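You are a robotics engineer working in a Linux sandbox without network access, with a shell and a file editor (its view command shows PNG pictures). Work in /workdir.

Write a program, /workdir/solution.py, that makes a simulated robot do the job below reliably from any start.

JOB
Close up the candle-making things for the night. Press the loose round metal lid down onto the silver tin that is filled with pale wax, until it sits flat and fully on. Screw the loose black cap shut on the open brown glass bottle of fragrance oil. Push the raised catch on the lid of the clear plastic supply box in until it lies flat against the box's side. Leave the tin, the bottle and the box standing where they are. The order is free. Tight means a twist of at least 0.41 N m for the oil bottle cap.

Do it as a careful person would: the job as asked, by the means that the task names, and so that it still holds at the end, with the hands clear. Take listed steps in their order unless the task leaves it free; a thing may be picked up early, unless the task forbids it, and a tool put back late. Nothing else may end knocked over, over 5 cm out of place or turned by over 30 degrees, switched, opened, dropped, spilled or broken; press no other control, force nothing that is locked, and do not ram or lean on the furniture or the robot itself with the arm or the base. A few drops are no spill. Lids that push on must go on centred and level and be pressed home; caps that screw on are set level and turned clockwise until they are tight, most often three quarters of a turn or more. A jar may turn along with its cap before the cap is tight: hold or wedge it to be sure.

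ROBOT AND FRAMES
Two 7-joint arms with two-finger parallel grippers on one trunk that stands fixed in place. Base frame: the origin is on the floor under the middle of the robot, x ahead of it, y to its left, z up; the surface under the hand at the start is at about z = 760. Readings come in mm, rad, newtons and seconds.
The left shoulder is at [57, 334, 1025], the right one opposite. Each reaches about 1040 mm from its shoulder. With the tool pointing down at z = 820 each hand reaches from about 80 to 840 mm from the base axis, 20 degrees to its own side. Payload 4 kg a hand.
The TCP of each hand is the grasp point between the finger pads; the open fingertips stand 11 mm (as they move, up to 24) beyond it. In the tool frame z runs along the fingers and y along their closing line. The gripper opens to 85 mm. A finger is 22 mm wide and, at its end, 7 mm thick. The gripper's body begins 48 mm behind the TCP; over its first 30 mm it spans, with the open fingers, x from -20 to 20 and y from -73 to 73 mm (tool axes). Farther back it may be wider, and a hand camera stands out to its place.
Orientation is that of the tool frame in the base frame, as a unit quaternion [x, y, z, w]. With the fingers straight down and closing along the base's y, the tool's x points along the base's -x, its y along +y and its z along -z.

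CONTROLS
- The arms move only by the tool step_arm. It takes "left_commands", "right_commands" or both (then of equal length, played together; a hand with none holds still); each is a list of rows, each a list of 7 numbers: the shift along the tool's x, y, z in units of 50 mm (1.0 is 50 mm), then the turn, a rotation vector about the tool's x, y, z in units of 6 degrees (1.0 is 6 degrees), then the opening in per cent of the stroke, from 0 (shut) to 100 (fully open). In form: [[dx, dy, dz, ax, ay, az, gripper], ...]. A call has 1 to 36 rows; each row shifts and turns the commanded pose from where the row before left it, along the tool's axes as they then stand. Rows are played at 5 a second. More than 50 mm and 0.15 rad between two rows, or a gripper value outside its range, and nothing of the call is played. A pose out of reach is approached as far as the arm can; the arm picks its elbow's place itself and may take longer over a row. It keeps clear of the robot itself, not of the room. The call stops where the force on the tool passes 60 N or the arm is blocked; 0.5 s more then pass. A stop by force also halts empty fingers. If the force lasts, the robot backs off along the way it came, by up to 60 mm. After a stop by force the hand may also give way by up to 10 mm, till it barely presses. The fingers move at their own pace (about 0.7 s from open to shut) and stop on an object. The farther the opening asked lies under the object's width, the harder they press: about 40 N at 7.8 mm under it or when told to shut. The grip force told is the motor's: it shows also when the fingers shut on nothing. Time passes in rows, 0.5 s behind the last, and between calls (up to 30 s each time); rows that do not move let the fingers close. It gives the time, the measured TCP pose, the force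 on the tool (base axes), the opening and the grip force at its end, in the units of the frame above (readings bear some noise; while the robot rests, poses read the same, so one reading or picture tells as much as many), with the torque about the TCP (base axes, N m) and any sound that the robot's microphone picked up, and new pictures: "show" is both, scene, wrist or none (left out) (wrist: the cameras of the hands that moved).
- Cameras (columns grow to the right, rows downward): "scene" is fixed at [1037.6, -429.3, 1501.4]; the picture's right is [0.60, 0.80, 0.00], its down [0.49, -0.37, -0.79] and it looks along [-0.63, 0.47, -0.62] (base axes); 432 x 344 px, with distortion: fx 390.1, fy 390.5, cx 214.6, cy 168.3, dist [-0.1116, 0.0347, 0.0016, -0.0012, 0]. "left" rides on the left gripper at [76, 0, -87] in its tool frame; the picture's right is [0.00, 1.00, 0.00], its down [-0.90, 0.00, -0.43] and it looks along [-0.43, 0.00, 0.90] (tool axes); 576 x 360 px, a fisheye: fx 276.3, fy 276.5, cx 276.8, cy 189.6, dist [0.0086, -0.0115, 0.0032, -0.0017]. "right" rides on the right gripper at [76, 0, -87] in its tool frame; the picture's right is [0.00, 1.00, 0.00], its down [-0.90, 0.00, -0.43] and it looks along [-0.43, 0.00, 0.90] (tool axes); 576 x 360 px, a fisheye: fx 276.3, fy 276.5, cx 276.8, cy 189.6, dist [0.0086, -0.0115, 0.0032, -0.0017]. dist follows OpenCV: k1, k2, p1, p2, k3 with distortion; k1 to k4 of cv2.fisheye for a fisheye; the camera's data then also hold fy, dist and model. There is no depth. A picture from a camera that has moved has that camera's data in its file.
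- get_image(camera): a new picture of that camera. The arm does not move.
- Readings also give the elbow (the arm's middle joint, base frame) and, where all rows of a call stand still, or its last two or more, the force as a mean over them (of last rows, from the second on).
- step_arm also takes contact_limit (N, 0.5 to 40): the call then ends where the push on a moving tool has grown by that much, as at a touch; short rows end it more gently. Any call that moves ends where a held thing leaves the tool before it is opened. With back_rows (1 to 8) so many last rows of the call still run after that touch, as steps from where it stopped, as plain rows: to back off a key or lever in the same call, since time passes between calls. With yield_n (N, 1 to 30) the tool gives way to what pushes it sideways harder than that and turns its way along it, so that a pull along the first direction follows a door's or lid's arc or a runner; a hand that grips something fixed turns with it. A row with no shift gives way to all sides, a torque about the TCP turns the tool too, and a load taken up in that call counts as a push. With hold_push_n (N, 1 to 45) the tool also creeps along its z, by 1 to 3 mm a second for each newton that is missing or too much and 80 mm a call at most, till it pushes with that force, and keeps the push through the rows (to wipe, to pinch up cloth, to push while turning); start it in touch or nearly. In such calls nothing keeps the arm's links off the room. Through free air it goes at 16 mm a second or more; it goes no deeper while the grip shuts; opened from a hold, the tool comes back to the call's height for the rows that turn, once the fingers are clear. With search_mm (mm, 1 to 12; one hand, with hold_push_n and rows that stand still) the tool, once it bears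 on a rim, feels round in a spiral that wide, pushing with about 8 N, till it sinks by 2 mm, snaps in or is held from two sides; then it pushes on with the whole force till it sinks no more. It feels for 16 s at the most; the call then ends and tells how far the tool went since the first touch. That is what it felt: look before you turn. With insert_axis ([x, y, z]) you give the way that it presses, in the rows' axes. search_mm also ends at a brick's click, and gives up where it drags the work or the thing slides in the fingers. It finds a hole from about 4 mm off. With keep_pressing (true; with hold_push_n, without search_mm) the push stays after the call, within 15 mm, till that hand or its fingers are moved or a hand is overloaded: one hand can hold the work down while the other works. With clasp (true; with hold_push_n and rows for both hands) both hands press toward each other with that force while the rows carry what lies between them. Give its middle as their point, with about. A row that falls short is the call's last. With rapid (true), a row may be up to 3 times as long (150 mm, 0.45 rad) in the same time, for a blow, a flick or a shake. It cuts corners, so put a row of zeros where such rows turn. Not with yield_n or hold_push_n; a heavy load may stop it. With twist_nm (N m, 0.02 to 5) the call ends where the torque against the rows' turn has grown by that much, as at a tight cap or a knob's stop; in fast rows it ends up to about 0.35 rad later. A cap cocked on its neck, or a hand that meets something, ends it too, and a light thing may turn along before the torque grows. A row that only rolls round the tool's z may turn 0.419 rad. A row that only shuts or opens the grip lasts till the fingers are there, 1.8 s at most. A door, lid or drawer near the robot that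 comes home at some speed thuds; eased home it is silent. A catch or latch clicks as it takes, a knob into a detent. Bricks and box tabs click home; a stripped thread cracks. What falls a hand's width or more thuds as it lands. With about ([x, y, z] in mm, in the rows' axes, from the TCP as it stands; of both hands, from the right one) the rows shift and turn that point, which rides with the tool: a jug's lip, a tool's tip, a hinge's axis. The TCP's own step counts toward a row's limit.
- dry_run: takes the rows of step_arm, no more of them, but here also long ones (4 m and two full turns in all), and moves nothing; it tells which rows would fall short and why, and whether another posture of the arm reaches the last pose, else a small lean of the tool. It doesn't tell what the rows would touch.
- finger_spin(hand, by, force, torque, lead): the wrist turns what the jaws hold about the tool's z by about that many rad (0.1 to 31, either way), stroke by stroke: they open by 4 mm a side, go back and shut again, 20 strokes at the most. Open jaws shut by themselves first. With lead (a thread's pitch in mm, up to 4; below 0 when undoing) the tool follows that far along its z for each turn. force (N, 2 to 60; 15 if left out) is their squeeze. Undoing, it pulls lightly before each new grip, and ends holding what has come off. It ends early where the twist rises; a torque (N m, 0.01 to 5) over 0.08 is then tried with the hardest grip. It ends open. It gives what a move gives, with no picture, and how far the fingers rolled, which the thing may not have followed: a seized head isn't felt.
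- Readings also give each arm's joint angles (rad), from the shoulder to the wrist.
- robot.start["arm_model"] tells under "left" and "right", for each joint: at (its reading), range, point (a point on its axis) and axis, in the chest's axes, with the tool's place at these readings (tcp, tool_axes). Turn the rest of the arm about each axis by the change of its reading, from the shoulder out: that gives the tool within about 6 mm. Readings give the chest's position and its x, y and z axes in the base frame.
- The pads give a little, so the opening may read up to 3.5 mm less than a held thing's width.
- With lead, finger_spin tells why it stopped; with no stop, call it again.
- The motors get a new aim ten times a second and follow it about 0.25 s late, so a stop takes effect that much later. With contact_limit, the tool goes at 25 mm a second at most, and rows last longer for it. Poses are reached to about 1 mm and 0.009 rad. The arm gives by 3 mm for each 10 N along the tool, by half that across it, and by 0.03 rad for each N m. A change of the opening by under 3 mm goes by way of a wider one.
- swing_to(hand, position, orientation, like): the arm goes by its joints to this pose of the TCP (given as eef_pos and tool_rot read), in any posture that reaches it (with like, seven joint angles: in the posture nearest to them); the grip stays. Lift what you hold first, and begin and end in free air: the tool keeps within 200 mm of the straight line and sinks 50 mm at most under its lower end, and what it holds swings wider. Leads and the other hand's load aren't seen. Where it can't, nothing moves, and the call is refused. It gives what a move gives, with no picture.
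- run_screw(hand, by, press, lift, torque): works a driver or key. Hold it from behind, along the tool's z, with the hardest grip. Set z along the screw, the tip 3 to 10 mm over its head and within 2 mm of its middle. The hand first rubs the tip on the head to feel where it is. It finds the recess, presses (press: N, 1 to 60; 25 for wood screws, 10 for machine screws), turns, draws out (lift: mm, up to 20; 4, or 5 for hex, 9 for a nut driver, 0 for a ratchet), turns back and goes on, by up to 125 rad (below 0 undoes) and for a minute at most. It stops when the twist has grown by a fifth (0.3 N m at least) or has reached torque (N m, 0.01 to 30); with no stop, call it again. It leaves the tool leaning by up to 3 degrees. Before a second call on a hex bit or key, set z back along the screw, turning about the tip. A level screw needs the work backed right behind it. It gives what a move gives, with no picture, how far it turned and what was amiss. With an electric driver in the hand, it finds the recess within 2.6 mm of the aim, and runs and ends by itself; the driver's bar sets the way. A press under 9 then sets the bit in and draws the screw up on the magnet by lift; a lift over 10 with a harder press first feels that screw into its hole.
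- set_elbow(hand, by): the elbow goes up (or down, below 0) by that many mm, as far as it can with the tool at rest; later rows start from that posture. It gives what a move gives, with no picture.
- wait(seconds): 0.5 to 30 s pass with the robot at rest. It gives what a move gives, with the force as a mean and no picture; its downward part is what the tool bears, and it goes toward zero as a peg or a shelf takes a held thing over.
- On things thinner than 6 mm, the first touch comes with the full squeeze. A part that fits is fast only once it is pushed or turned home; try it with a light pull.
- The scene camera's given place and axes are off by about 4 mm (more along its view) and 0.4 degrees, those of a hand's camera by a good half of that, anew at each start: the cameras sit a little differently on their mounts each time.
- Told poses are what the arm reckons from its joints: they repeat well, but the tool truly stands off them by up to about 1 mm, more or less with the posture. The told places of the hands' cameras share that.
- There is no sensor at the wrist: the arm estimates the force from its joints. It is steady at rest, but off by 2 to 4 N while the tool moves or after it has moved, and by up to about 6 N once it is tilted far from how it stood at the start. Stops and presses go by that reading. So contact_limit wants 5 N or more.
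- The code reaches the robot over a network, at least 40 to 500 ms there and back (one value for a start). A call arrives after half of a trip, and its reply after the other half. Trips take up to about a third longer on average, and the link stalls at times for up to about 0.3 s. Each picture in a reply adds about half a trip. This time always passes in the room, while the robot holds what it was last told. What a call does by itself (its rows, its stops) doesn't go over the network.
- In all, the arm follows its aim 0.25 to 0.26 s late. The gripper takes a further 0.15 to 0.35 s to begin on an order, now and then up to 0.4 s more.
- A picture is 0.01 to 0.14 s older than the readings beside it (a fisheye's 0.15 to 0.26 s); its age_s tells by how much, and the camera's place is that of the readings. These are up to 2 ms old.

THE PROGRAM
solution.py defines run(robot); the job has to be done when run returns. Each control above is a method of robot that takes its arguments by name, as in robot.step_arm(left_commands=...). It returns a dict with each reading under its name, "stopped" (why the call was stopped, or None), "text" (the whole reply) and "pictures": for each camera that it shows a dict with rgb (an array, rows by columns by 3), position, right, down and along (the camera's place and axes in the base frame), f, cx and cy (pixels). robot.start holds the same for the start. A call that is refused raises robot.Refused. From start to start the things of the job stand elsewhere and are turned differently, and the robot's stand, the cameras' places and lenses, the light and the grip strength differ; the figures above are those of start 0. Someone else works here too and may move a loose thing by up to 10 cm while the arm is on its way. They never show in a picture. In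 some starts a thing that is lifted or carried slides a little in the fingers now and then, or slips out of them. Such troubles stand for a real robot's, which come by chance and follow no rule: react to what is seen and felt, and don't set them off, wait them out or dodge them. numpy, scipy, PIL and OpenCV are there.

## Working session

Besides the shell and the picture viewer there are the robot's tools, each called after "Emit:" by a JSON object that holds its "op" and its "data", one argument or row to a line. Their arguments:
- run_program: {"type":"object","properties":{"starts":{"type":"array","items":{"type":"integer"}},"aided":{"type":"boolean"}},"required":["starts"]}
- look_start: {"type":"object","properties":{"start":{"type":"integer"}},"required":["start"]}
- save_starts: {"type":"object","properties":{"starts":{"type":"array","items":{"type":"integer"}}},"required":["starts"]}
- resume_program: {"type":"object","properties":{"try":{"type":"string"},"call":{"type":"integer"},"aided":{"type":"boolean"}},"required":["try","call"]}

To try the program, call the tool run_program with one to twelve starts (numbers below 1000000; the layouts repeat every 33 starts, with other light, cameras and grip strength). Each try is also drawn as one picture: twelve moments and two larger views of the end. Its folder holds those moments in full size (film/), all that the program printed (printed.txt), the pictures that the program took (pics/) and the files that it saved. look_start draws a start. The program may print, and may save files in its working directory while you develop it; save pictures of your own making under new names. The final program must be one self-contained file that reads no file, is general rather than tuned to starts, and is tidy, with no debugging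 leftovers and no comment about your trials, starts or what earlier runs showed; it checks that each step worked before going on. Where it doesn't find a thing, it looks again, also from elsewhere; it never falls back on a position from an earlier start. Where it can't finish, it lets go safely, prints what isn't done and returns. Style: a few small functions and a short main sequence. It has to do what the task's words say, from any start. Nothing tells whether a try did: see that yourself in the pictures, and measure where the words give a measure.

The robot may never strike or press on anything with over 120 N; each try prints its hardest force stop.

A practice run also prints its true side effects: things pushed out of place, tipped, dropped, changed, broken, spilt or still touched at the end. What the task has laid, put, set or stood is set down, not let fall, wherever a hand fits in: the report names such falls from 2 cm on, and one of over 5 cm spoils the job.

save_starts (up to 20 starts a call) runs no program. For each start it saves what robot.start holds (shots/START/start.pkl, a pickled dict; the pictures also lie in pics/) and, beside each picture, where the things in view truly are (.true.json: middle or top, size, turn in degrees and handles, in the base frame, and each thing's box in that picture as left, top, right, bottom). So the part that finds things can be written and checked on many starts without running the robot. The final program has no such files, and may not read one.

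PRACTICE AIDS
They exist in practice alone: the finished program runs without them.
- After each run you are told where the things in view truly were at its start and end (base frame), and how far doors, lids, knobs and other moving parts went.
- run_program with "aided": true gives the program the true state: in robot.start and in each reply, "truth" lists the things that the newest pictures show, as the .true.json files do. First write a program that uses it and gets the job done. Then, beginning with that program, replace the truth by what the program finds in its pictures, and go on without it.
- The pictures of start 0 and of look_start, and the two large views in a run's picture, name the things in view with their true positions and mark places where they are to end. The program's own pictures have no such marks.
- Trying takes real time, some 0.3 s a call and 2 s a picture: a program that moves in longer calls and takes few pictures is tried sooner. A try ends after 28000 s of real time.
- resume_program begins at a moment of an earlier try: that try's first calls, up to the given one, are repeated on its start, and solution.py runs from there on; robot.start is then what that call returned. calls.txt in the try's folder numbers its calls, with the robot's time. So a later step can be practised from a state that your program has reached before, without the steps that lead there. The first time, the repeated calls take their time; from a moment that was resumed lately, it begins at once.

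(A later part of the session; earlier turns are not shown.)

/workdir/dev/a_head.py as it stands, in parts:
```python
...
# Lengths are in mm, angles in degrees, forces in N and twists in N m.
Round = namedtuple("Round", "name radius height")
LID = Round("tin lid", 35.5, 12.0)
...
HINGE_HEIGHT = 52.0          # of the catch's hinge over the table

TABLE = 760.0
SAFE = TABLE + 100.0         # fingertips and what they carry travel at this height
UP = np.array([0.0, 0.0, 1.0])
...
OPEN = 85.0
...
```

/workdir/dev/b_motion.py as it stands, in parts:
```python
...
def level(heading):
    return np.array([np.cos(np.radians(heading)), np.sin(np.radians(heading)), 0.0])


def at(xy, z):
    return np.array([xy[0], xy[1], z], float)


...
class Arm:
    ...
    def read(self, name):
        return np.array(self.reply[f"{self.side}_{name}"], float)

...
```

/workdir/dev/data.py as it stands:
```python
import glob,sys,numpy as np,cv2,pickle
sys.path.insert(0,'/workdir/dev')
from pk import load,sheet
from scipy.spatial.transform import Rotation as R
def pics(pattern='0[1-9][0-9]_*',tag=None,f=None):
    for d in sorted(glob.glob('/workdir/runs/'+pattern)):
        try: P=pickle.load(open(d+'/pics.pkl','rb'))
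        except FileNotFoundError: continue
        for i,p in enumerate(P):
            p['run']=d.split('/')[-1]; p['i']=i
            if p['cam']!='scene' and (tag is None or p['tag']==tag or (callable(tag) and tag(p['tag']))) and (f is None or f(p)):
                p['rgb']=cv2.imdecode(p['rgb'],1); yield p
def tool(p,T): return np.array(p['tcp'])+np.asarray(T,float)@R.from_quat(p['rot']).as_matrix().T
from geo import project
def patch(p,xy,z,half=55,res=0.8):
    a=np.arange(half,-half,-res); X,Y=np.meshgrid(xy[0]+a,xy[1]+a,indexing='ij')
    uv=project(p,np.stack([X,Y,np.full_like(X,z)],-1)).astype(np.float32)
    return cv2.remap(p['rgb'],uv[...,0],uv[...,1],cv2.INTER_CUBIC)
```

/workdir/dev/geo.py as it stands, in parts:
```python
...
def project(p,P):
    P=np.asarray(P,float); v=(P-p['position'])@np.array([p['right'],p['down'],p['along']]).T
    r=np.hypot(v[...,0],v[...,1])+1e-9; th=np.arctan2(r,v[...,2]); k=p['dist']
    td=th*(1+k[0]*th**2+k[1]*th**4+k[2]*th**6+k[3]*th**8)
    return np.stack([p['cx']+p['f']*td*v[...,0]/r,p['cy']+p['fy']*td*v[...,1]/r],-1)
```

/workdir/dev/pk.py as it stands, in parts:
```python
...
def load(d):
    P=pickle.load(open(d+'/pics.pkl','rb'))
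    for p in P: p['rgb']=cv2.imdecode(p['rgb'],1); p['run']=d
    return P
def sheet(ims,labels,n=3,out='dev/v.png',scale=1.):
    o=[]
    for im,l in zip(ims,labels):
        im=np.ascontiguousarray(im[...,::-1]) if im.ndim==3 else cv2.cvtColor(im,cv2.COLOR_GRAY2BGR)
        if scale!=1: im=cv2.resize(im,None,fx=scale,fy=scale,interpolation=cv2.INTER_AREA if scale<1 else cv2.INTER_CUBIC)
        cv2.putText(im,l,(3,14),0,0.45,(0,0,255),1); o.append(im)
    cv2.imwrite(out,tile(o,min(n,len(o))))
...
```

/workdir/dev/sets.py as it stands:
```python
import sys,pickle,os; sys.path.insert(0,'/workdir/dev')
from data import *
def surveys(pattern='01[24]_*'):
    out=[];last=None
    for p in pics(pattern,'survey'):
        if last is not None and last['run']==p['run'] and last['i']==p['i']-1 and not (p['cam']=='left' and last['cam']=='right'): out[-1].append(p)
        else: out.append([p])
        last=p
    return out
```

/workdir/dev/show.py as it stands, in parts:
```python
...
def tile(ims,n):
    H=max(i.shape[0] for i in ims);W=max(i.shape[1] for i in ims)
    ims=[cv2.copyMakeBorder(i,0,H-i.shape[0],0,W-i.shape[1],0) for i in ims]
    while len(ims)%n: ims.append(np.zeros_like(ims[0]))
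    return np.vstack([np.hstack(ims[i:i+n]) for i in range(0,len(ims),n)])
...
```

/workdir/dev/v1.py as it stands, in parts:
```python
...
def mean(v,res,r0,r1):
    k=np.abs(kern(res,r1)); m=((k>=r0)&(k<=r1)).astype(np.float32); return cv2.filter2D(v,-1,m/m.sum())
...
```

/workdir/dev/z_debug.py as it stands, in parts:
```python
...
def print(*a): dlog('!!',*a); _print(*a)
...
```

View /workdir/dev/v.png

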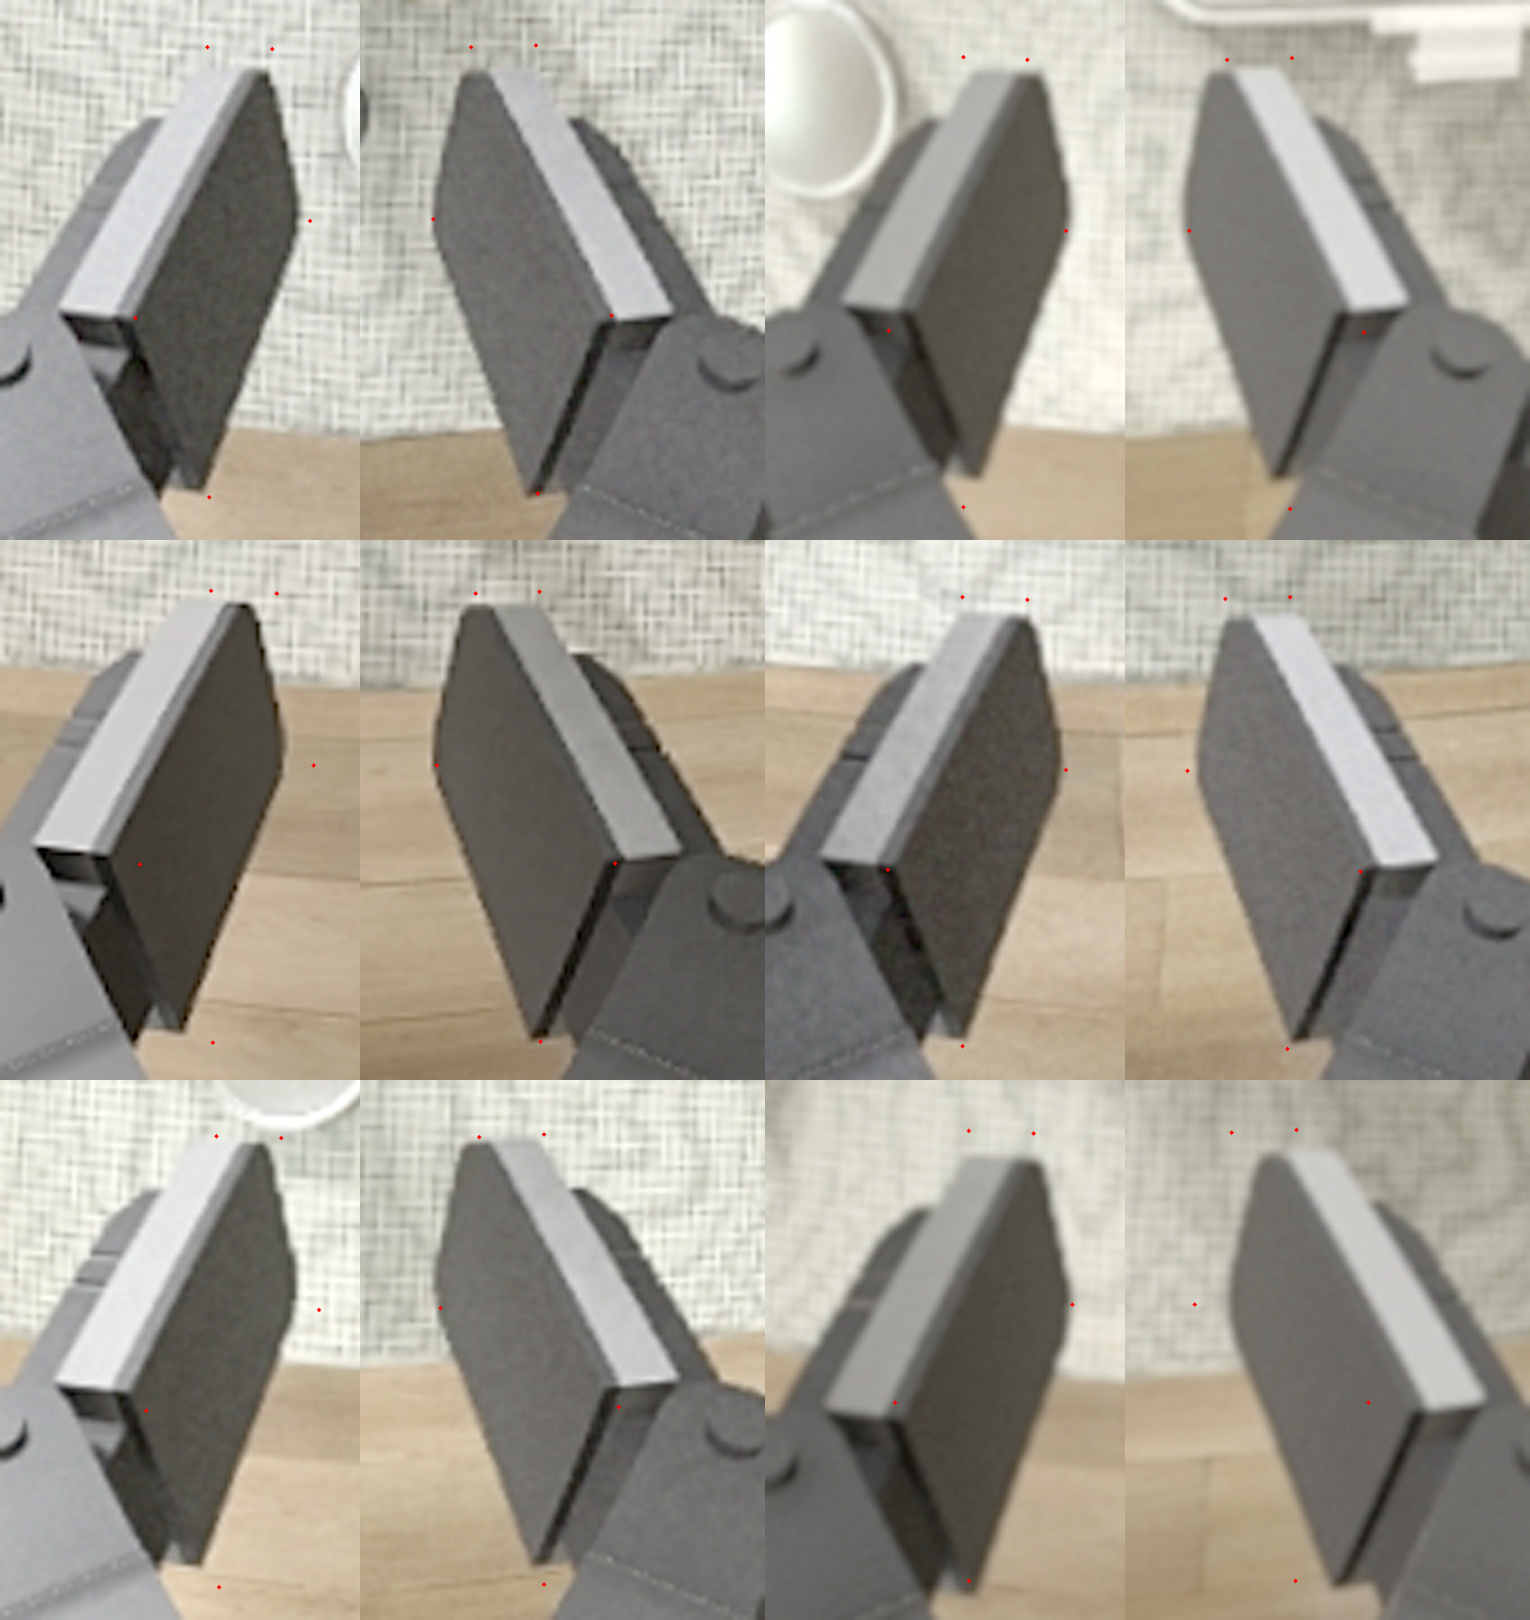

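```bash
cd /workdir; cat > dev/c_vision.py <<'E'


# ---------------------------------------------------------------- reading pictures

def brightness(picture, points):
    """The log of the brightness that a fisheye picture shows at a table of points."""
    axes = np.array([picture["right"], picture["down"], picture["along"]])
    x, y, z = np.moveaxis((points - picture["position"]) @ axes.T, -1, 0)
    off_axis = np.hypot(x, y) + 1e-9
    angle = np.arctan2(off_axis, z)
    scale = angle * np.polyval([*picture["dist"][::-1], 1.0], angle ** 2) / off_axis
    columns = picture["cx"] + picture["f"] * scale * x
    rows = picture["cy"] + picture["fy"] * scale * y
    grey = np.log(picture["rgb"].mean(axis=-1, dtype=np.float32) + 10)
    return cv2.remap(grey, np.float32(columns), np.float32(rows), cv2.INTER_CUBIC,
                     borderMode=cv2.BORDER_REPLICATE)


def straight_edges(edges):
    """Points and normals of edges (start, end, normal) and of their mirror images in y."""
    points, normals = [], []
    for start, end, normal in edges:
        along = np.linspace(start, end, 1 + int(np.linalg.norm(np.subtract(end, start))))
        for mirror in ([1, 1, 1], [1, -1, 1]):
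            points.append(along * mirror)
            normals.append(np.tile(np.multiply(normal, mirror), (len(along), 1)))
    return np.vstack(points), np.vstack(normals)


def silhouette(picture, thing, foot, headings):
    """Points, from its foot, and outward normals of a round thing's outline in a picture."""
    normals, (radii, heights) = level(headings), np.array(thing.rings).T
    offset = foot - picture["position"]
    widest = ((radii + (normals @ offset)[:, None]) / (-offset[2] - heights)).argmax(axis=1)
    return radii[widest, None] * normals + heights[widest, None] * UP, normals


def step_fit(picture, points, normals):
    """From -1 to 1, how clearly the picture grows paler along the normals."""
    step = brightness(picture, points + 0.8 * normals) - brightness(picture, points - 0.8 * normals)
    return np.tanh(step / 0.5).mean(axis=-1)


def metal_fit(picture, points, normals):
    """How clearly smooth metal, paler or darker, meets the woven cloth at the outline."""
    inner, outer = (brightness(picture, points + gap * normals) for gap in (-0.8, 0.8))
    grain = [np.minimum(np.abs(side[:, 2:] - side[:, :-2]), 0.15).mean(axis=-1) for side in (inner, outer)]
    step = np.minimum(np.abs(ndimage.uniform_filter1d(outer - inner, 15)), 0.25).mean(axis=-1)
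    return 4 * (grain[1] - grain[0]) + 2 * step


def search(score, guess, span):
    """The best of three numbers within the span of a guess, and its score; coarse to fine."""
    for step in (1.0, 0.35, 0.12):
        axes = [step * np.arange(-round(half / step), round(half / step) + 1) for half in span]
        tries = guess + np.stack(np.meshgrid(*axes), axis=-1).reshape(-1, 3)
        scores = score(tries)
        guess, span = tries[scores.argmax()], np.minimum(span, step)
    return guess, scores.max()


def camera_error(picture, pose):
    """How far a hand's camera sits off its told place, from the edges of the open fingers' pads."""
    y, tip, root = OPEN / 2, 10.5, -27.0
    points, normals = straight_edges([((-11, y, root + 3), (-11, y, tip - 3), (-1, 0, 0)),
                                      ((11, y, root + 3), (11, y, tip - 3), (1, 0, 0)),
                                      ((-8, y, tip), (8, y, tip), (0, 0, 1.5)),
                                      ((11, y + 1, root), (11, y + 7, root), (0, 0, 1))])
    points, normals = pose[0] + pose[1].apply(points), pose[1].apply(normals)
    return search(lambda errors: step_fit(picture, points - pose[1].apply(errors)[:, None], normals),
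                  np.zeros(3), (6, 6, 6))
E
cat > dev/vt.py <<'E'
import sys; sys.path.insert(0,'/workdir/dev')
from sets import *
exec(open('/workdir/dev/a_head.py').read()+open('/workdir/dev/b_motion.py').read()+open('/workdir/dev/c_vision.py').read())
def pose(p): return np.array(p['tcp']),Rotation.from_quat(p['rot'])
E
python3 - <<'E'
import re
s=open('/workdir/dev/b_motion.py').read()
s=s.replace('''    return np.array([np.cos(np.radians(heading)), np.sin(np.radians(heading)), 0.0])''','''    angle = np.radians(heading)
    return np.stack([np.cos(angle), np.sin(angle), 0.0 * angle], axis=-1)''')
open('/workdir/dev/b_motion.py','w').write(s)
s=open('/workdir/dev/a_head.py').read()
a=s.index('Round = namedtuple'); b=s.index('BOX = ')
s=s[:a]+'''# Rings are the (radius, height) of the circles that can form a round thing's outline.
Round = namedtuple("Round", "name radius height rings")
LID = Round("tin lid", 35.5, 12.0, ((34.0, 1.0), (33.5, 9.0)))
TIN = Round("tin", 32.0, 44.0, ((32.0, 44.0),))
CAP = Round("bottle cap", 15.0, 12.0, ((14.5, 0.5), (14.3, 11.5)))
BOTTLE = Round("oil bottle", 20.0, 80.0, ((19.6, 1.0), (19.6, 52.0), (12.0, 80.0)))
'''+s[b:]
open('/workdir/dev/a_head.py','w').write(s)
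E
cat > dev/t.py <<'E'
from vt import *
C={}
for s in surveys():
    for p in s:
        k=(p['run'],p['cam'])
        if len(C.setdefault(k,[]))<4: e,f=camera_error(p,pose(p)); C[k].append([*e,f])
for k,v in C.items(): print(k,np.round(np.median(v,0),2),np.round(np.ptp(v,axis=0),2))
A=np.array([np.median(v,0) for v in C.values()]); print(A.mean(0),A.std(0))
pickle.dump({k:np.median(v,0)[:3] for k,v in C.items()},open('/workdir/dev/cal.pkl','wb'))
E
time python3 dev/t.py
```

```text
('012_start0', 'left') [-0.8   2.3   2.12  0.72] [0.54 0.65 0.23 0.15]
('012_start0', 'right') [-1.5   1.    3.88  0.74] [0.77 0.46 0.59 0.06]
('012_start1', 'left') [-0.7   0.76 -0.03  0.73] [1.93 0.65 0.82 0.11]
('012_start1', 'right') [0.32 1.48 2.   0.74] [1.07 0.65 0.59 0.06]
('014_start10', 'left') [-3.88  0.88  1.23  0.75] [1.17 0.59 1.05 0.08]
('014_start10', 'right') [-1.06  2.68 -4.85  0.77] [0.17 1.   0.23 0.03]
('014_start11', 'left') [-1.48  2.   -1.68  0.75] [1.94 0.82 1.36 0.04]
('014_start11', 'right') [-0.59 -1.29 -0.94  0.77] [0.4  0.35 0.3  0.1 ]
('014_start12', 'left') [-0.1   1.76 -2.74  0.73] [0.35 1.36 1.35 0.11]
('014_start12', 'right') [-0.94  1.73  1.23  0.72] [0.7  1.   0.18 0.02]
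('014_start13', 'left') [-1.77 -0.5  -2.41  0.76] [0.41 1.12 0.66 0.07]
('014_start13', 'right') [-2.55  1.32 -0.68  0.77] [0.19 0.53 1.01 0.02]
('014_start2', 'left') [-1.15  1.12 -1.08  0.72] [0.58 1.   0.88 0.06]
('014_start2', 'right') [-2.82 -2.12  3.94  0.76] [0.23 0.35 0.58 0.09]
('014_start3', 'left') [-3.24 -3.    0.06  0.76] [0.35 0.35 0.24 0.06]
('014_start3', 'right') [-2.26 -0.48  4.65  0.78] [0.35 0.65 0.11 0.06]
('014_start4', 'left') [-1.61  1.44 -2.7   0.75] [0.24 0.89 0.29 0.06]
('014_start4', 'right') [ 0.09  0.29 -0.76  0.72] [0.76 0.41 0.4  0.05]
('014_start5', 'left') [-2.04 -1.18  4.47  0.74] [0.28 0.59 0.41 0.07]
('014_start5', 'right') [ 0.88  2.29 -1.94  0.73] [1.12 0.3  0.82 0.07]
('014_start6', 'left') [-0.21  0.5   0.    0.75] [1.65 1.23 1.24 0.06]
('014_start6', 'right') [ 0.85  0.29 -3.35  0.74] [1.42 0.42 1.47 0.12]
('014_start7', 'left') [-3.8  -0.62 -0.8   0.74] [1.06 1.11 0.47 0.1 ]
('014_start7', 'right') [-1.77  3.44  1.77  0.77] [0.16 0.53 0.53 0.06]
('014_start8', 'left') [ 0.12 -1.74 -6.82  0.7 ] [0.31 0.77 1.41 0.03]
('014_start8', 'right') [-3.58  2.12  4.23  0.75] [1.   0.82 1.06 0.03]
('014_start9', 'left') [-2.29  1.7   1.44  0.74] [1.23 1.23 0.35 0.07]
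('014_start9', 'right') [-0.35  0.18 -0.06  0.73] [0.59 0.7  0.47 0.03]
[-1.36553571  0.65660714  0.00714286  0.74365863] [1.32982836 1.52866834 2.79636033 0.01961853]
real	0m8.177s
user	0m7.681s
sys	0m0.850s
```

```bash
cd /workdir; cat > dev/t.py <<'E'
from vt import *
CAL=pickle.load(open('/workdir/dev/cal.pkl','rb'))
def fit(p,thing,foot,span,H=np.arange(360.)):
    pts,n=silhouette(p,thing,foot,H); f=metal_fit if thing in (LID,TIN) else step_fit
    return search(lambda c:f(p,c[:,None]+pts,n),foot,span)
for tag,name,thing,span in (('inspect oil bottle cap','oil bottle cap',CAP,(6,6,0)),('inspect fragrance oil bottle on','fragrance oil bottle',BOTTLE,(6,6,0)),('inspect fragrance oil bottle held','fragrance oil bottle',BOTTLE,(6,6,0)),('inspect fragrance oil bottle held','oil bottle cap',CAP,(6,6,9)),('inspect lavender tin candle held','tin lid',LID,(6,6,9)),('inspect lavender tin candle held','lavender tin candle',TIN,(6,6,0)),('inspect tin lid','tin lid',LID,(6,6,0))):
    E=[[],[]];S=[];seen=set()
    for p in pics('01[24]_*',tag):
        if p['run'] in seen: continue
        foot=np.array(p['truth'][name]['centre'])-[0,0,thing.height/2]
        if np.hypot(*(foot-p['position'])[:2])>60: continue
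        seen.add(p['run'])
        rot=pose(p)[1]; f=rot.apply([1,0,0]); h=np.degrees(np.arctan2(f[1],f[0])); F=np.array([level(h),level(h+90),UP])
        H=np.arange(360.) if not span[2] else h+np.r_[-65:66,115:246]
        for k in (0,1):
            q=dict(p); q['position']=p['position']+k*rot.apply(CAL[p['run'],p['cam']])
            c,s=fit(q,thing,foot,span,H); E[k].append(F@(c-foot))
        S.append(s)
    print(tag,'/',name,len(S),'fit',np.round([min(S),np.mean(S)],2),*[f'\n    mean {np.mean(e,0).round(2)} std {np.std(e,0).round(2)}' for e in E])
E
time python3 dev/t.py
```

```text
inspect oil bottle cap / oil bottle cap 14 fit [0.8  0.84] 
    mean [0.92 0.53 0.  ] std [1.19 1.88 0.  ] 
    mean [-0.6   0.32  0.  ] std [0.55 0.74 0.  ]
inspect fragrance oil bottle on / fragrance oil bottle 14 fit [0.9  0.95] 
    mean [0.54 0.9  0.  ] std [1.55 1.14 0.  ] 
    mean [-0.5   0.35  0.  ] std [0.56 0.68 0.  ]
inspect fragrance oil bottle held / fragrance oil bottle 14 fit [0.72 0.94] 
    mean [0.92 0.49 0.  ] std [1.27 2.   0.  ] 
    mean [-0.62  0.29  0.  ] std [0.61 0.81 0.  ]
inspect fragrance oil bottle held / oil bottle cap 14 fit [0.89 0.95] 
    mean [ 0.51  0.41 -1.1 ] std [1.36 1.97 3.64] 
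    mean [-1.01  0.2  -1.37] std [0.95 0.78 2.2 ]
inspect lavender tin candle held / tin lid 14 fit [0.56 0.61] 
    mean [ 0.49  0.84 -1.54] std [1.15 2.   2.37] 
    mean [-1.26  0.35 -1.85] std [0.52 0.74 1.66]
inspect lavender tin candle held / lavender tin candle 14 fit [0.44 0.51] 
    mean [0.66 0.5  0.  ] std [0.97 2.17 0.  ] 
    mean [-1.28 -0.11  0.  ] std [0.58 1.   0.  ]
inspect tin lid / tin lid 14 fit [0.49 0.53] 
    mean [1.14 1.09 0.  ] std [1.28 2.11 0.  ] 
    mean [-0.45  0.33  0.  ] std [0.62 0.95 0.  ]
real	0m13.541s
user	0m12.613s
sys	0m1.097s
```

```bash
cd /workdir; cat > dev/t.py <<'E'
from vt import *
CAL=pickle.load(open('/workdir/dev/cal.pkl','rb'))
def fit(p,thing,foot,span,H=np.arange(360.)):
    pts,n=silhouette(p,thing,foot,H); f=metal_fit if thing in (LID,TIN) else step_fit
    return search(lambda c:f(p,c[:,None]+pts,n),foot,span)
import glob
runs=[d.split('/')[-1] for d in sorted(glob.glob('/workdir/runs/01[24]_*'))]
ALL={r:list(pics(r)) for r in runs}
for thing,name,vessel,vname in ((CAP,'oil bottle cap',BOTTLE,'fragrance oil bottle'),(LID,'tin lid',TIN,'lavender tin candle')):
  for half in (55,65,75):
    E=[]
    for r in runs:
        P=ALL[r]; i=[k for k,p in enumerate(P) if p['tag']=='inspect '+name][0]
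        p0=P[i+1]; p1=next(p for p in P[i:] if p['tag']=='inspect '+vname+' held')
        if r=='014_start11' and thing==LID: p1=[p for p in P[i:] if p['tag']=='inspect '+vname+' held'][1]; p0=P[P.index(p1)-1] if 0 else p0
        out=[]
        for p in (p0,p1):
            rot=pose(p)[1]; f=rot.apply([1,0,0]); h=np.degrees(np.arctan2(f[1],f[0])); F=np.array([level(h),level(h+90),UP])
            q=dict(p); q['position']=p['position']+rot.apply(CAL[p['run'],p['cam']]+[.55,0,0])
            foot=np.array(p['truth'][name]['centre'])-[0,0,6.]
            c,s=fit(q,thing,foot,(6,6,9),h+np.r_[-half:half+1,180-half:181+half]); out.append((c,q['position'],foot,s))
        (c0,cam0,f0,s0),(c1,cam1,f1,s1)=out
        k=(cam0[2]-TABLE)/(cam0[2]-c0[2]); c2=cam1+k*(c1-cam1)
        vf=np.array(p1['truth'][vname]['centre'])-[0,0,vessel.height/2]; v,_=fit(q,vessel,vf,(6,6,0))
        E.append([*(F@(c1-f1-(v-vf))),*(F@(c2-f1-(v-vf))),s0,s1])
    print(name,half,'mean',np.mean(E,0).round(2),'std',np.std(E,0).round(2))
  print(np.round(E,1))
E
time python3 dev/t.py
```

```text
oil bottle cap 55 mean [-0.4  -0.11 -1.1   0.07 -0.12  0.5   0.8   0.95] std [0.86 0.36 2.59 0.88 0.36 2.85 0.05 0.02]
oil bottle cap 65 mean [-0.43 -0.07 -1.35 -0.27 -0.07 -0.88  0.79  0.95] std [0.71 0.34 2.01 0.63 0.34 1.82 0.05 0.02]
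oil bottle cap 75 mean [-0.2  -0.08 -0.16 -0.21 -0.08 -0.33  0.78  0.94] std [0.7  0.34 1.85 0.56 0.34 1.43 0.05 0.03]
[[-0.3 -0.7 -0.4 -0.1 -0.7  0.1  0.8  1. ]
 [-1.7  0.2 -5.  -0.9  0.2 -2.3  0.7  0.9]
 [-0.4  0.  -0.9 -0.7  0.  -3.4  0.8  0.8]
 [-0.  -0.4  0.  -0.1 -0.4 -0.4  0.8  0.9]
 [ 0.5  0.1 -0.2  0.8  0.1  1.   0.8  1. ]
 [ 0.5 -0.2  1.6  0.1 -0.2 -0.1  0.8  0.9]
 [-0.  -0.3  2.6 -0.5 -0.3  0.7  0.8  0.9]
 [ 0.2  0.1 -0.6  0.2  0.1 -0.8  0.8  1. ]
 [-0.   0.3  0.  -0.   0.3 -0.   0.8  0.9]
 [-0.5  0.5  1.5 -0.3  0.5  2.   0.7  1. ]
 [ 0.1  0.4  0.3 -0.   0.4 -0.2  0.7  1. ]
 [-0.9 -0.2 -0.7 -1.1 -0.2 -2.1  0.9  0.9]
 [-1.4 -0.6 -2.4 -0.9 -0.6 -0.5  0.9  0.9]
 [ 0.9 -0.1  2.   0.8 -0.1  1.4  0.7  1. ]]
tin lid 55 mean [ 0.    0.41 -2.36  0.43  0.41 -1.01  0.58  0.62] std [0.45 0.46 2.03 0.58 0.46 2.9  0.02 0.04]
tin lid 65 mean [-0.04  0.41 -1.82  0.62  0.39  0.3   0.57  0.6 ] std [0.56 0.53 2.01 0.94 0.52 3.14 0.02 0.03]
tin lid 75 mean [-0.12  0.25 -3.07  1.5   0.23  2.45  0.55  0.58] std [0.56 0.69 1.96 1.05 0.7  3.66 0.02 0.03]
[[-0.1  0.  -1.6  2.2 -0.1  5.1  0.5  0.6]
 [-0.6  0.  -1.6  2.  -0.1  6.5  0.6  0.6]
 [-0.2 -0.3 -4.8  0.5 -0.3 -2.4  0.5  0.5]
 [ 0.1 -0.7 -4.   2.1 -0.7  2.6  0.5  0.6]
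 [ 0.  -0.2 -4.9  2.4 -0.3  2.8  0.5  0.6]
 [-0.5  0.5 -1.2  1.1  0.6  4.   0.5  0.6]
 [-0.   1.4 -6.7  0.6  1.3 -4.4  0.5  0.5]
 [ 0.7  1.  -1.8  2.6  1.   4.5  0.5  0.6]
 [ 0.5  0.5 -0.5  1.3  0.5  2.2  0.6  0.6]
 [ 0.   1.3 -5.6  1.2  1.3  0.4  0.6  0.6]
 [-1.6 -1.  -5.2 -1.4 -1.  -4.5  0.6  0.5]
 [ 0.1  0.5 -1.7  2.2  0.5  5.5  0.6  0.6]
 [ 0.4 -0.3 -1.4  2.7 -0.2  6.5  0.6  0.6]
 [-0.6  0.8 -1.7  1.6  0.7  5.4  0.5  0.6]]
real	0m29.847s
user	0m27.086s
sys	0m2.969s
```

```bash
cd /workdir; cat > dev/t.py <<'E'
from vt import *
CAL=pickle.load(open('/workdir/dev/cal.pkl','rb'))
P=[];seen=set()
for p in pics('01[24]_*','inspect fragrance oil bottle held'):
    if p['run'] not in seen: P.append(p); seen.add(p['run'])
ims=[]
for p in P:
    rot=pose(p)[1]; f=rot.apply([1,0,0]); p['h']=np.degrees(np.arctan2(f[1],f[0])); p['F']=np.array([level(p['h']),level(p['h']+90),UP])
    p['position']=p['position']+rot.apply(CAL[p['run'],p['cam']]+[.55,0,0])
    vf=np.array(p['truth']['fragrance oil bottle']['centre'])-[0,0,40.]
    pts,n=silhouette(p,BOTTLE,vf,np.arange(360.)); v,_=search(lambda c:step_fit(p,c[:,None]+pts,n),vf,(6,6,0)); p['ev']=v-vf
    u,v=project(p,p['truth']['oil bottle cap']['centre']).astype(int)
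    ims.append((255*(cv2.resize(p['rgb'][v-50:v+50,u-50:u+50],None,fx=2.4,fy=2.4,interpolation=cv2.INTER_CUBIC)/255.)**.6).astype(np.uint8))
sheet(ims,['']*14,7)
for rings in (((14.5,.5),(14.3,11.5)),((14.3,11.5),),((14.0,11.5),),((14.5,6),(14.3,11.5)),((14.5,.5),(14.5,10),(14,12))):
  for zs in (0,9):
    E=[]
    for p in P:
        foot=np.array(p['truth']['oil bottle cap']['centre'])-[0,0,6.]
        pts,n=silhouette(p,CAP._replace(rings=rings),foot,p['h']+np.r_[-75:76,105:256])
        c,s=search(lambda c:step_fit(p,c[:,None]+pts,n),foot,(5,5,zs)); E.append([*(p['F']@(c-foot-p['ev'])),s])
    print(rings,zs,np.mean(E,0).round(2),np.std(E,0).round(2))
E
time python3 dev/t.py
```

```text
((14.5, 0.5), (14.3, 11.5)) 0 [-0.05 -0.11  0.    0.94] [0.41 0.36 0.   0.03]
((14.5, 0.5), (14.3, 11.5)) 9 [-0.2  -0.08 -0.16  0.94] [0.7  0.34 1.85 0.03]
((14.3, 11.5),) 0 [ 0.52 -0.12  0.    0.91] [0.67 0.37 0.   0.05]
((14.3, 11.5),) 9 [ 1.17 -0.16  1.9   0.93] [0.76 0.36 1.42 0.03]
((14.0, 11.5),) 0 [ 0.38 -0.18  0.    0.87] [0.49 0.36 0.   0.08]
((14.0, 11.5),) 9 [ 1.88 -0.19  4.41  0.94] [0.88 0.38 1.5  0.03]
((14.5, 6), (14.3, 11.5)) 0 [ 0.39 -0.12  0.    0.94] [0.55 0.3  0.   0.03]
((14.5, 6), (14.3, 11.5)) 9 [ 0.41 -0.15  0.51  0.95] [0.75 0.34 1.5  0.03]
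((14.5, 0.5), (14.5, 10), (14, 12)) 0 [-0.1  -0.12  0.    0.94] [0.45 0.36 0.   0.03]
((14.5, 0.5), (14.5, 10), (14, 12)) 9 [-0.11 -0.14  0.51  0.94] [0.7  0.34 1.89 0.03]
real	0m11.010s
user	0m10.428s
sys	0m0.922s
```

View /workdir/dev/v.png

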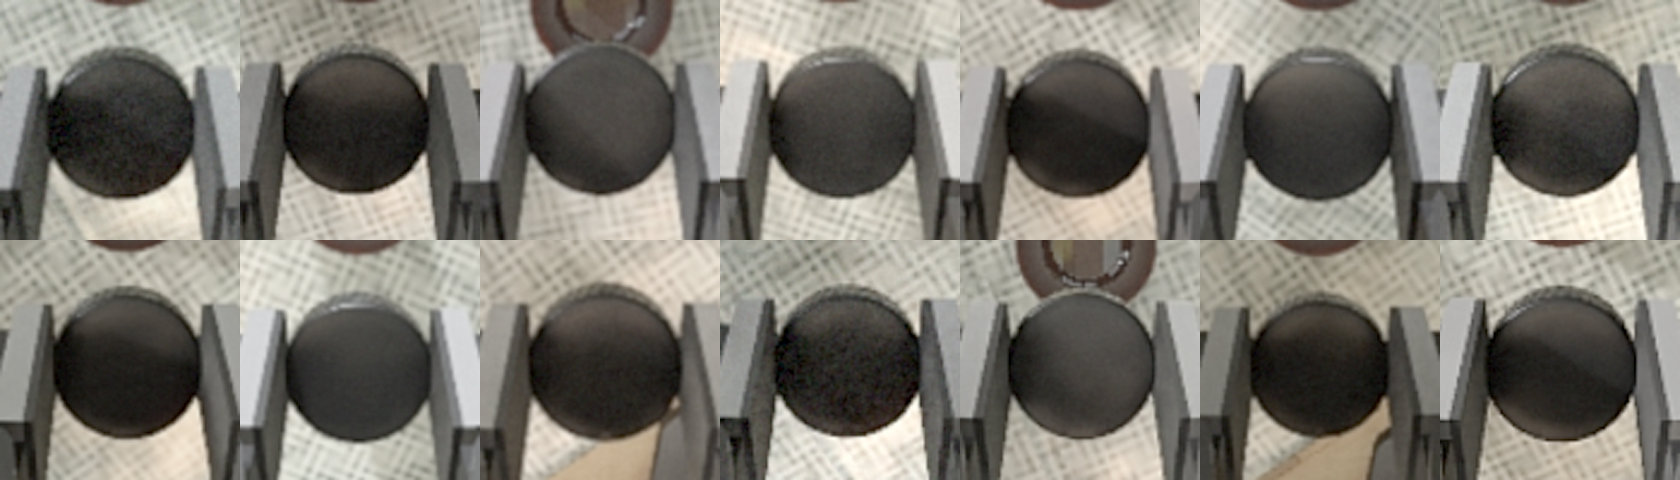

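```bash
cd /workdir; cat > dev/c_vision.py <<'E'


# ---------------------------------------------------------------- outlines in a picture

def brightness(picture, points):
    """The log of the brightness that a fisheye picture shows at a table of points."""
    axes = np.array([picture["right"], picture["down"], picture["along"]])
    x, y, z = np.moveaxis((points - picture["position"]) @ axes.T, -1, 0)
    off_axis = np.hypot(x, y) + 1e-9
    angle = np.arctan2(off_axis, z)
    scale = angle * np.polyval([*picture["dist"][::-1], 1.0], angle ** 2) / off_axis
    columns = picture["cx"] + picture["f"] * scale * x
    rows = picture["cy"] + picture["fy"] * scale * y
    grey = np.log(picture["rgb"].mean(axis=-1, dtype=np.float32) + 10)
    return cv2.remap(grey, np.float32(columns), np.float32(rows), cv2.INTER_CUBIC,
                     borderMode=cv2.BORDER_REPLICATE)


def straight_edges(edges):
    """Points along edges (start, end, normal) and their mirror images in y, and their normals."""
    points, normals = [], []
    for start, end, normal in edges:
        along = np.linspace(start, end, 1 + int(np.linalg.norm(np.subtract(end, start))))
        for mirror in ([1, 1, 1], [1, -1, 1]):
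            points.append(along * mirror)
            normals.append(np.tile(np.multiply(normal, mirror), (len(along), 1)))
    return np.vstack(points), np.vstack(normals)


def turned(vectors, headings):
    """The vectors turned about the vertical, once for each heading."""
    forward, left = level(headings)[..., None, :], level(headings + 90.0)[..., None, :]
    return vectors[:, :1] * forward + vectors[:, 1:2] * left + vectors[:, 2:] * UP


def silhouette(picture, thing, foot, headings):
    """Points, from its foot, on a round thing's outline in a picture, and their outward normals."""
    normals, (radii, heights) = level(headings), np.array(thing.rings).T
    offset = foot - picture["position"]
    widest = ((radii + (normals @ offset)[:, None]) / (-offset[2] - heights)).argmax(axis=1)
    return radii[widest, None] * normals + heights[widest, None] * UP, normals


def step_fit(picture, points, normals, contrast=0.5):
    """From -1 to 1, how clearly the picture grows paler along the normals."""
    step = brightness(picture, points + 0.8 * normals) - brightness(picture, points - 0.8 * normals)
    return np.tanh(step / contrast).mean(axis=-1)


def metal_fit(picture, points, normals):
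    """How clearly smooth metal, paler or darker, meets the woven cloth along an outline."""
    inner, outer = (brightness(picture, points + gap * normals) for gap in (-0.8, 0.8))
    inner_grain, outer_grain = (np.minimum(np.abs(side[:, 2:] - side[:, :-2]), 0.15)
                                for side in (inner, outer))
    step = np.minimum(np.abs(ndimage.uniform_filter1d(outer - inner, 15)), 0.25)
    return 4 * (outer_grain - inner_grain).mean(axis=-1) + 2 * step.mean(axis=-1)


def search(score, guess, span):
    """The three numbers, within a span of the guess, that score best, and their score."""
    for step in (1.0, 0.35, 0.12):
        axes = [step * np.arange(-round(half / step), round(half / step) + 1) for half in span]
        tries = guess + np.stack(np.meshgrid(*axes), axis=-1).reshape(-1, 3)
        scores = score(tries)
        guess, span = tries[scores.argmax()], np.minimum(span, step)
    return guess, scores.max()


def camera_error(picture, pos, rot):
    """How far a hand's camera sits off its told place, by the pads of the open fingers."""
    points, normals = (rot.apply(part) for part in straight_edges(PAD_EDGES))
    return search(lambda errors: step_fit(picture, pos + points - rot.apply(errors)[:, None], normals),
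                  np.zeros(3), (6, 6, 7))[0]


def fit_round(picture, thing, foot, span, headings=np.arange(360.0)):
    """Where near the guess a round thing's foot is, and how well it fits there."""
    points, normals = silhouette(picture, thing, foot, headings)
    fit = metal_fit if thing in (LID, TIN) else step_fit
    return search(lambda feet: fit(picture, feet[:, None] + points, normals), foot, span)


def fit_box(picture, edges, place, span):
    """Where near the guess the catch's hinge is, with the box's heading, and how well it fits."""
    points, normals = straight_edges(edges)

    def score(places):
        hinges = places * [1, 1, 0] + (TABLE + HINGE_HEIGHT) * UP
        return step_fit(picture, hinges[:, None] + turned(points, places[:, 2]),
                        turned(normals, places[:, 2]), contrast=0.12)
    return search(score, place, span)


# ---------------------------------------------------------------- finding things on the table

def plan_view(picture, height):
    """The picture as a map of the level at that height: 0 for the cloth, and its slopes."""
    view = brightness(picture, MAP + (TABLE + height) * UP)
    slopes = [ndimage.gaussian_filter(view, 0.8, order=order) for order in ((1, 0), (0, 1))]
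    slope = slopes[0] + 1j * slopes[1]
    return view - np.median(view[view > 4]), slope / np.hypot(np.abs(slope), 0.03)


def mean_over(field, points, weights=1.0):
    """For each cell of a map, the weighted mean of the field at these offsets from it."""
    cells = np.round(points[:, :2] / CELL).astype(int)
    half = np.abs(cells).max()
    kernel = np.zeros((2 * half + 1, 2 * half + 1), np.complex64)
    np.add.at(kernel, tuple((half - cells).T), weights)
    return signal.fftconvolve(field, kernel, "same").real / len(points)


def circles(radii):
    return np.vstack([radius * level(np.arange(0.0, 360.0, 3.0)) for radius in radii])


def roundness(slope, radii):
    """A map of how well the edges, light or dark, run round circles of these radii."""
    points = circles(radii)
    return mean_over(slope ** 2, points, np.exp(-2j * np.arctan2(points[:, 1], points[:, 0])))


def dark_spots(picture, height, radius):
    dark = np.clip((-plan_view(picture, height)[0] - 0.3) / 0.3, 0, 1)
    return (mean_over(dark, circles(radius * np.arange(0.3, 0.85, 0.1)))
            - mean_over(dark, circles(radius * np.arange(1.3, 1.75, 0.1))))


def evidence(picture, thing):
    """Maps of how much each spot looks like the thing; for the box, one for each heading."""
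    if thing == CAP:
        return [dark_spots(picture, CAP.height - 3, CAP.radius)]
    if thing == BOTTLE:
        return [dark_spots(picture, BOTTLE.height - 20, BOTTLE.radius)]
    if thing == LID:
        return [roundness(plan_view(picture, LID.height)[1], (31.0, 34.0))]
    if thing == TIN:
        view, slope = plan_view(picture, TIN.height)
        paleness = np.clip(mean_over(view, circles(range(6, 22, 3))), -0.6, 0.2)
        return [roundness(slope, (31.5,)) * (1 + 1.5 * paleness)]
    slope = plan_view(picture, HINGE_HEIGHT)[1]
    points, normals = (turned(part, BOX_HEADINGS) for part in straight_edges(BOX_EDGES + TAB_EDGES))
    return [mean_over(slope, p, n[:, 0] - 1j * n[:, 1]) for p, n in zip(points, normals)]


def consensus(pictures, thing):
    maps = ndimage.maximum_filter([evidence(picture, thing) for picture in pictures], (1, 1, 3, 3))
    return np.sort(maps, axis=0)[len(pictures) // 2:].mean(axis=0)
E
python3 - <<'E'
s=open('/workdir/dev/a_head.py').read()
a=s.index('TABLE = 760')
s=s[:a]+'''# Edges as (start, end, normal toward the paler side), for y >= 0. The box's are seen from
# the hinge, x into the box; the finger pads' are in the tool frame, with the fingers open.
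BOX_EDGES = [((-3, 20, 0), (-3, 34, 0), (1, 0, 0)), ((-2, 35, 0), (1, 35, 0), (0, -1, 0)),
             ((1.5, 38, 0), (1.5, 80, 0), (1, 0, 0)), ((5, 0, 0), (5, 80, 0), (-1, 0, 0)),
             ((20, 100, 0), (60, 100, 0), (0, -1, 0))]
TAB_EDGES = [((-16, 18.5, 0), (-5, 18.5, 0), (0, -1, 0)), ((-17.5, 0, 0), (-17.5, 17, 0), (1, 0, 0))]
PAD_EDGES = [((-10.4, 42.5, -24), (-10.4, 42.5, 7), (-1, 0, 0)), ((11.6, 42.5, -24), (11.6, 42.5, 7), (1, 0, 0)),
             ((-7, 42.5, 10.5), (8, 42.5, 10.5), (0, 0, 1.5)), ((11.6, 43.5, -27), (11.6, 49.5, -27), (0, 0, 1))]
BOX_HEADINGS = np.arange(-40.0, 41.0, 5.0)
CELL = 1.5                   # of the map of the table
MAP = np.moveaxis(np.mgrid[400:1000:CELL, -480:560:CELL, 0:1][..., 0], 0, -1)

'''+s[a:]
open('/workdir/dev/a_head.py','w').write(s)
E
cat > dev/t.py <<'E'
from vt import *
CAL=pickle.load(open('/workdir/dev/cal.pkl','rb'))
def cal(p): p['position']=p['position']+pose(p)[1].apply(CAL[p['run'],p['cam']]+[.55,0,0]); return p
for tag in ('inspect supply box catch','inspect supply box catch after'):
  for p in pics('01[24]_*',tag):
    cal(p); t=p['truth']['supply box catch']; g=np.array([*t['pivot'][:2],np.degrees(np.arctan2(t['axis'][1],t['axis'][0]))-90])
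    a,s=fit_box(p,BOX_EDGES+TAB_EDGES,g,(8,8,5)); b,s2=fit_box(p,BOX_EDGES,g,(8,8,5)); _,s3=fit_box(p,TAB_EDGES,b,(2,2,0)); c,s4=fit_box(p,BOX_EDGES+TAB_EDGES,g+[-30,20,0],(8,8,5))
    print(p['run'],t['now'],(a-g).round(1),round(s,2),(b-g).round(1),round(s2,2),'tab',round(s3,2),'bg',round(s4,2))
E
time python3 dev/t.py
```

```text
012_start0 80.0 [-1.   0.5  0. ] 0.9 [-0.9  0.5  0. ] 0.89 tab 0.99 bg 0.23
012_start1 80.0 [-0.8 -0.5 -0.5] 0.88 [-0.6  4.  -0.4] 0.86 tab 0.7 bg 0.25
014_start10 80.0 [ 0.4 -0.8 -0.2] 0.87 [ 1.  -1.6  0.4] 0.85 tab 1.0 bg 0.36
014_start11 80.0 [0.4 4.4 0. ] 0.84 [ 0.1  4.7 -0.2] 0.87 tab 0.66 bg 0.27
014_start12 80.0 [-1.   0.2 -0.2] 0.87 [-1.1  0.3 -0.4] 0.85 tab 0.99 bg 0.2
014_start13 80.0 [-0.8 -0.2 -0.4] 0.88 [-0.8 -0.3 -0.4] 0.86 tab 0.99 bg 0.26
014_start2 80.0 [-0.4 -0.1 -0.4] 0.86 [-0.1  4.8 -0.1] 0.86 tab 0.68 bg 0.22
014_start3 80.0 [0.8 3.5 0.4] 0.84 [ 0.7 -2.2  0.2] 0.88 tab 1.0 bg 0.23
014_start4 80.0 [-1.1 -0.3 -0.2] 0.85 [-1.2  5.1 -0.2] 0.89 tab 0.66 bg 0.25
014_start5 80.0 [-1.2 -0.2 -0.2] 0.91 [-1.2 -0.2 -0.2] 0.9 tab 1.0 bg 0.21
014_start6 80.0 [-0.5  0.4 -0.4] 0.85 [-0.4  4.7 -0.2] 0.87 tab 0.67 bg 0.22
014_start7 80.0 [-0.8 -0.2 -0.4] 0.88 [-0.7  4.5 -0.2] 0.85 tab 0.7 bg 0.2
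014_start8 80.0 [-0.6 -1.8 -0.6] 0.9 [-0.6 -1.9 -0.6] 0.89 tab 1.0 bg 0.29
014_start9 80.0 [0.5 3.3 0. ] 0.86 [0.5 3.3 0. ] 0.88 tab 0.7 bg 0.23
012_start0 -0.0 [-1.4  1.   0. ] 0.78 [-1.2  0.9  0.1] 0.92 tab 0.55 bg 0.24
012_start1 -0.0 [-0.4  4.3 -0.4] 0.78 [0.  3.9 0. ] 0.87 tab 0.29 bg 0.26
014_start10 -0.0 [ 1.  -1.4  0. ] 0.78 [ 0.9 -1.3  0. ] 0.9 tab 0.51 bg 0.25
014_start11 -0.0 [-0.1 -0.5 -0.4] 0.74 [ 0.4  5.5 -0.4] 0.87 tab 0.27 bg 0.31
014_start12 -0.0 [-1.1  1.3 -0.4] 0.79 [-1.1  1.2 -0.4] 0.87 tab 0.42 bg 0.26
014_start13 -0.0 [-0.5  4.5  0. ] 0.81 [-0.5  4.5  0. ] 0.88 tab 0.37 bg 0.25
014_start2 -0.0 [-0.9 -0.1  0. ] 0.76 [-0.6  5.4  0.4] 0.85 tab 0.42 bg 0.24
014_start3 -0.0 [ 0.8 -1.1  0.1] 0.74 [ 0.9 -1.2  0.2] 0.87 tab 0.59 bg 0.28
014_start4 -0.0 [-0.8  5.9 -0.2] 0.79 [-0.6  5.4  0.1] 0.89 tab 0.5 bg 0.25
014_start5 -0.0 [-1.2  1.3 -0.8] 0.76 [-1.   1.1 -0.7] 0.88 tab 0.54 bg 0.25
014_start6 -0.0 [ 0.1 -1.  -0.6] 0.8 [0.2 3.6 0.2] 0.84 tab 0.44 bg 0.28
014_start7 -0.0 [-0.9  5.9 -0.1] 0.72 [-0.8  5.   0.4] 0.85 tab 0.46 bg 0.23
014_start8 -0.0 [-1.  -2.  -0.4] 0.77 [-0.8  3.8 -0.2] 0.88 tab 0.52 bg 0.29
014_start9 -0.0 [ 0.4  4.9 -0.4] 0.78 [ 0.6  4.5 -0.1] 0.9 tab 0.32 bg 0.26
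real	0m21.825s
user	0m20.940s
sys	0m2.243s
```

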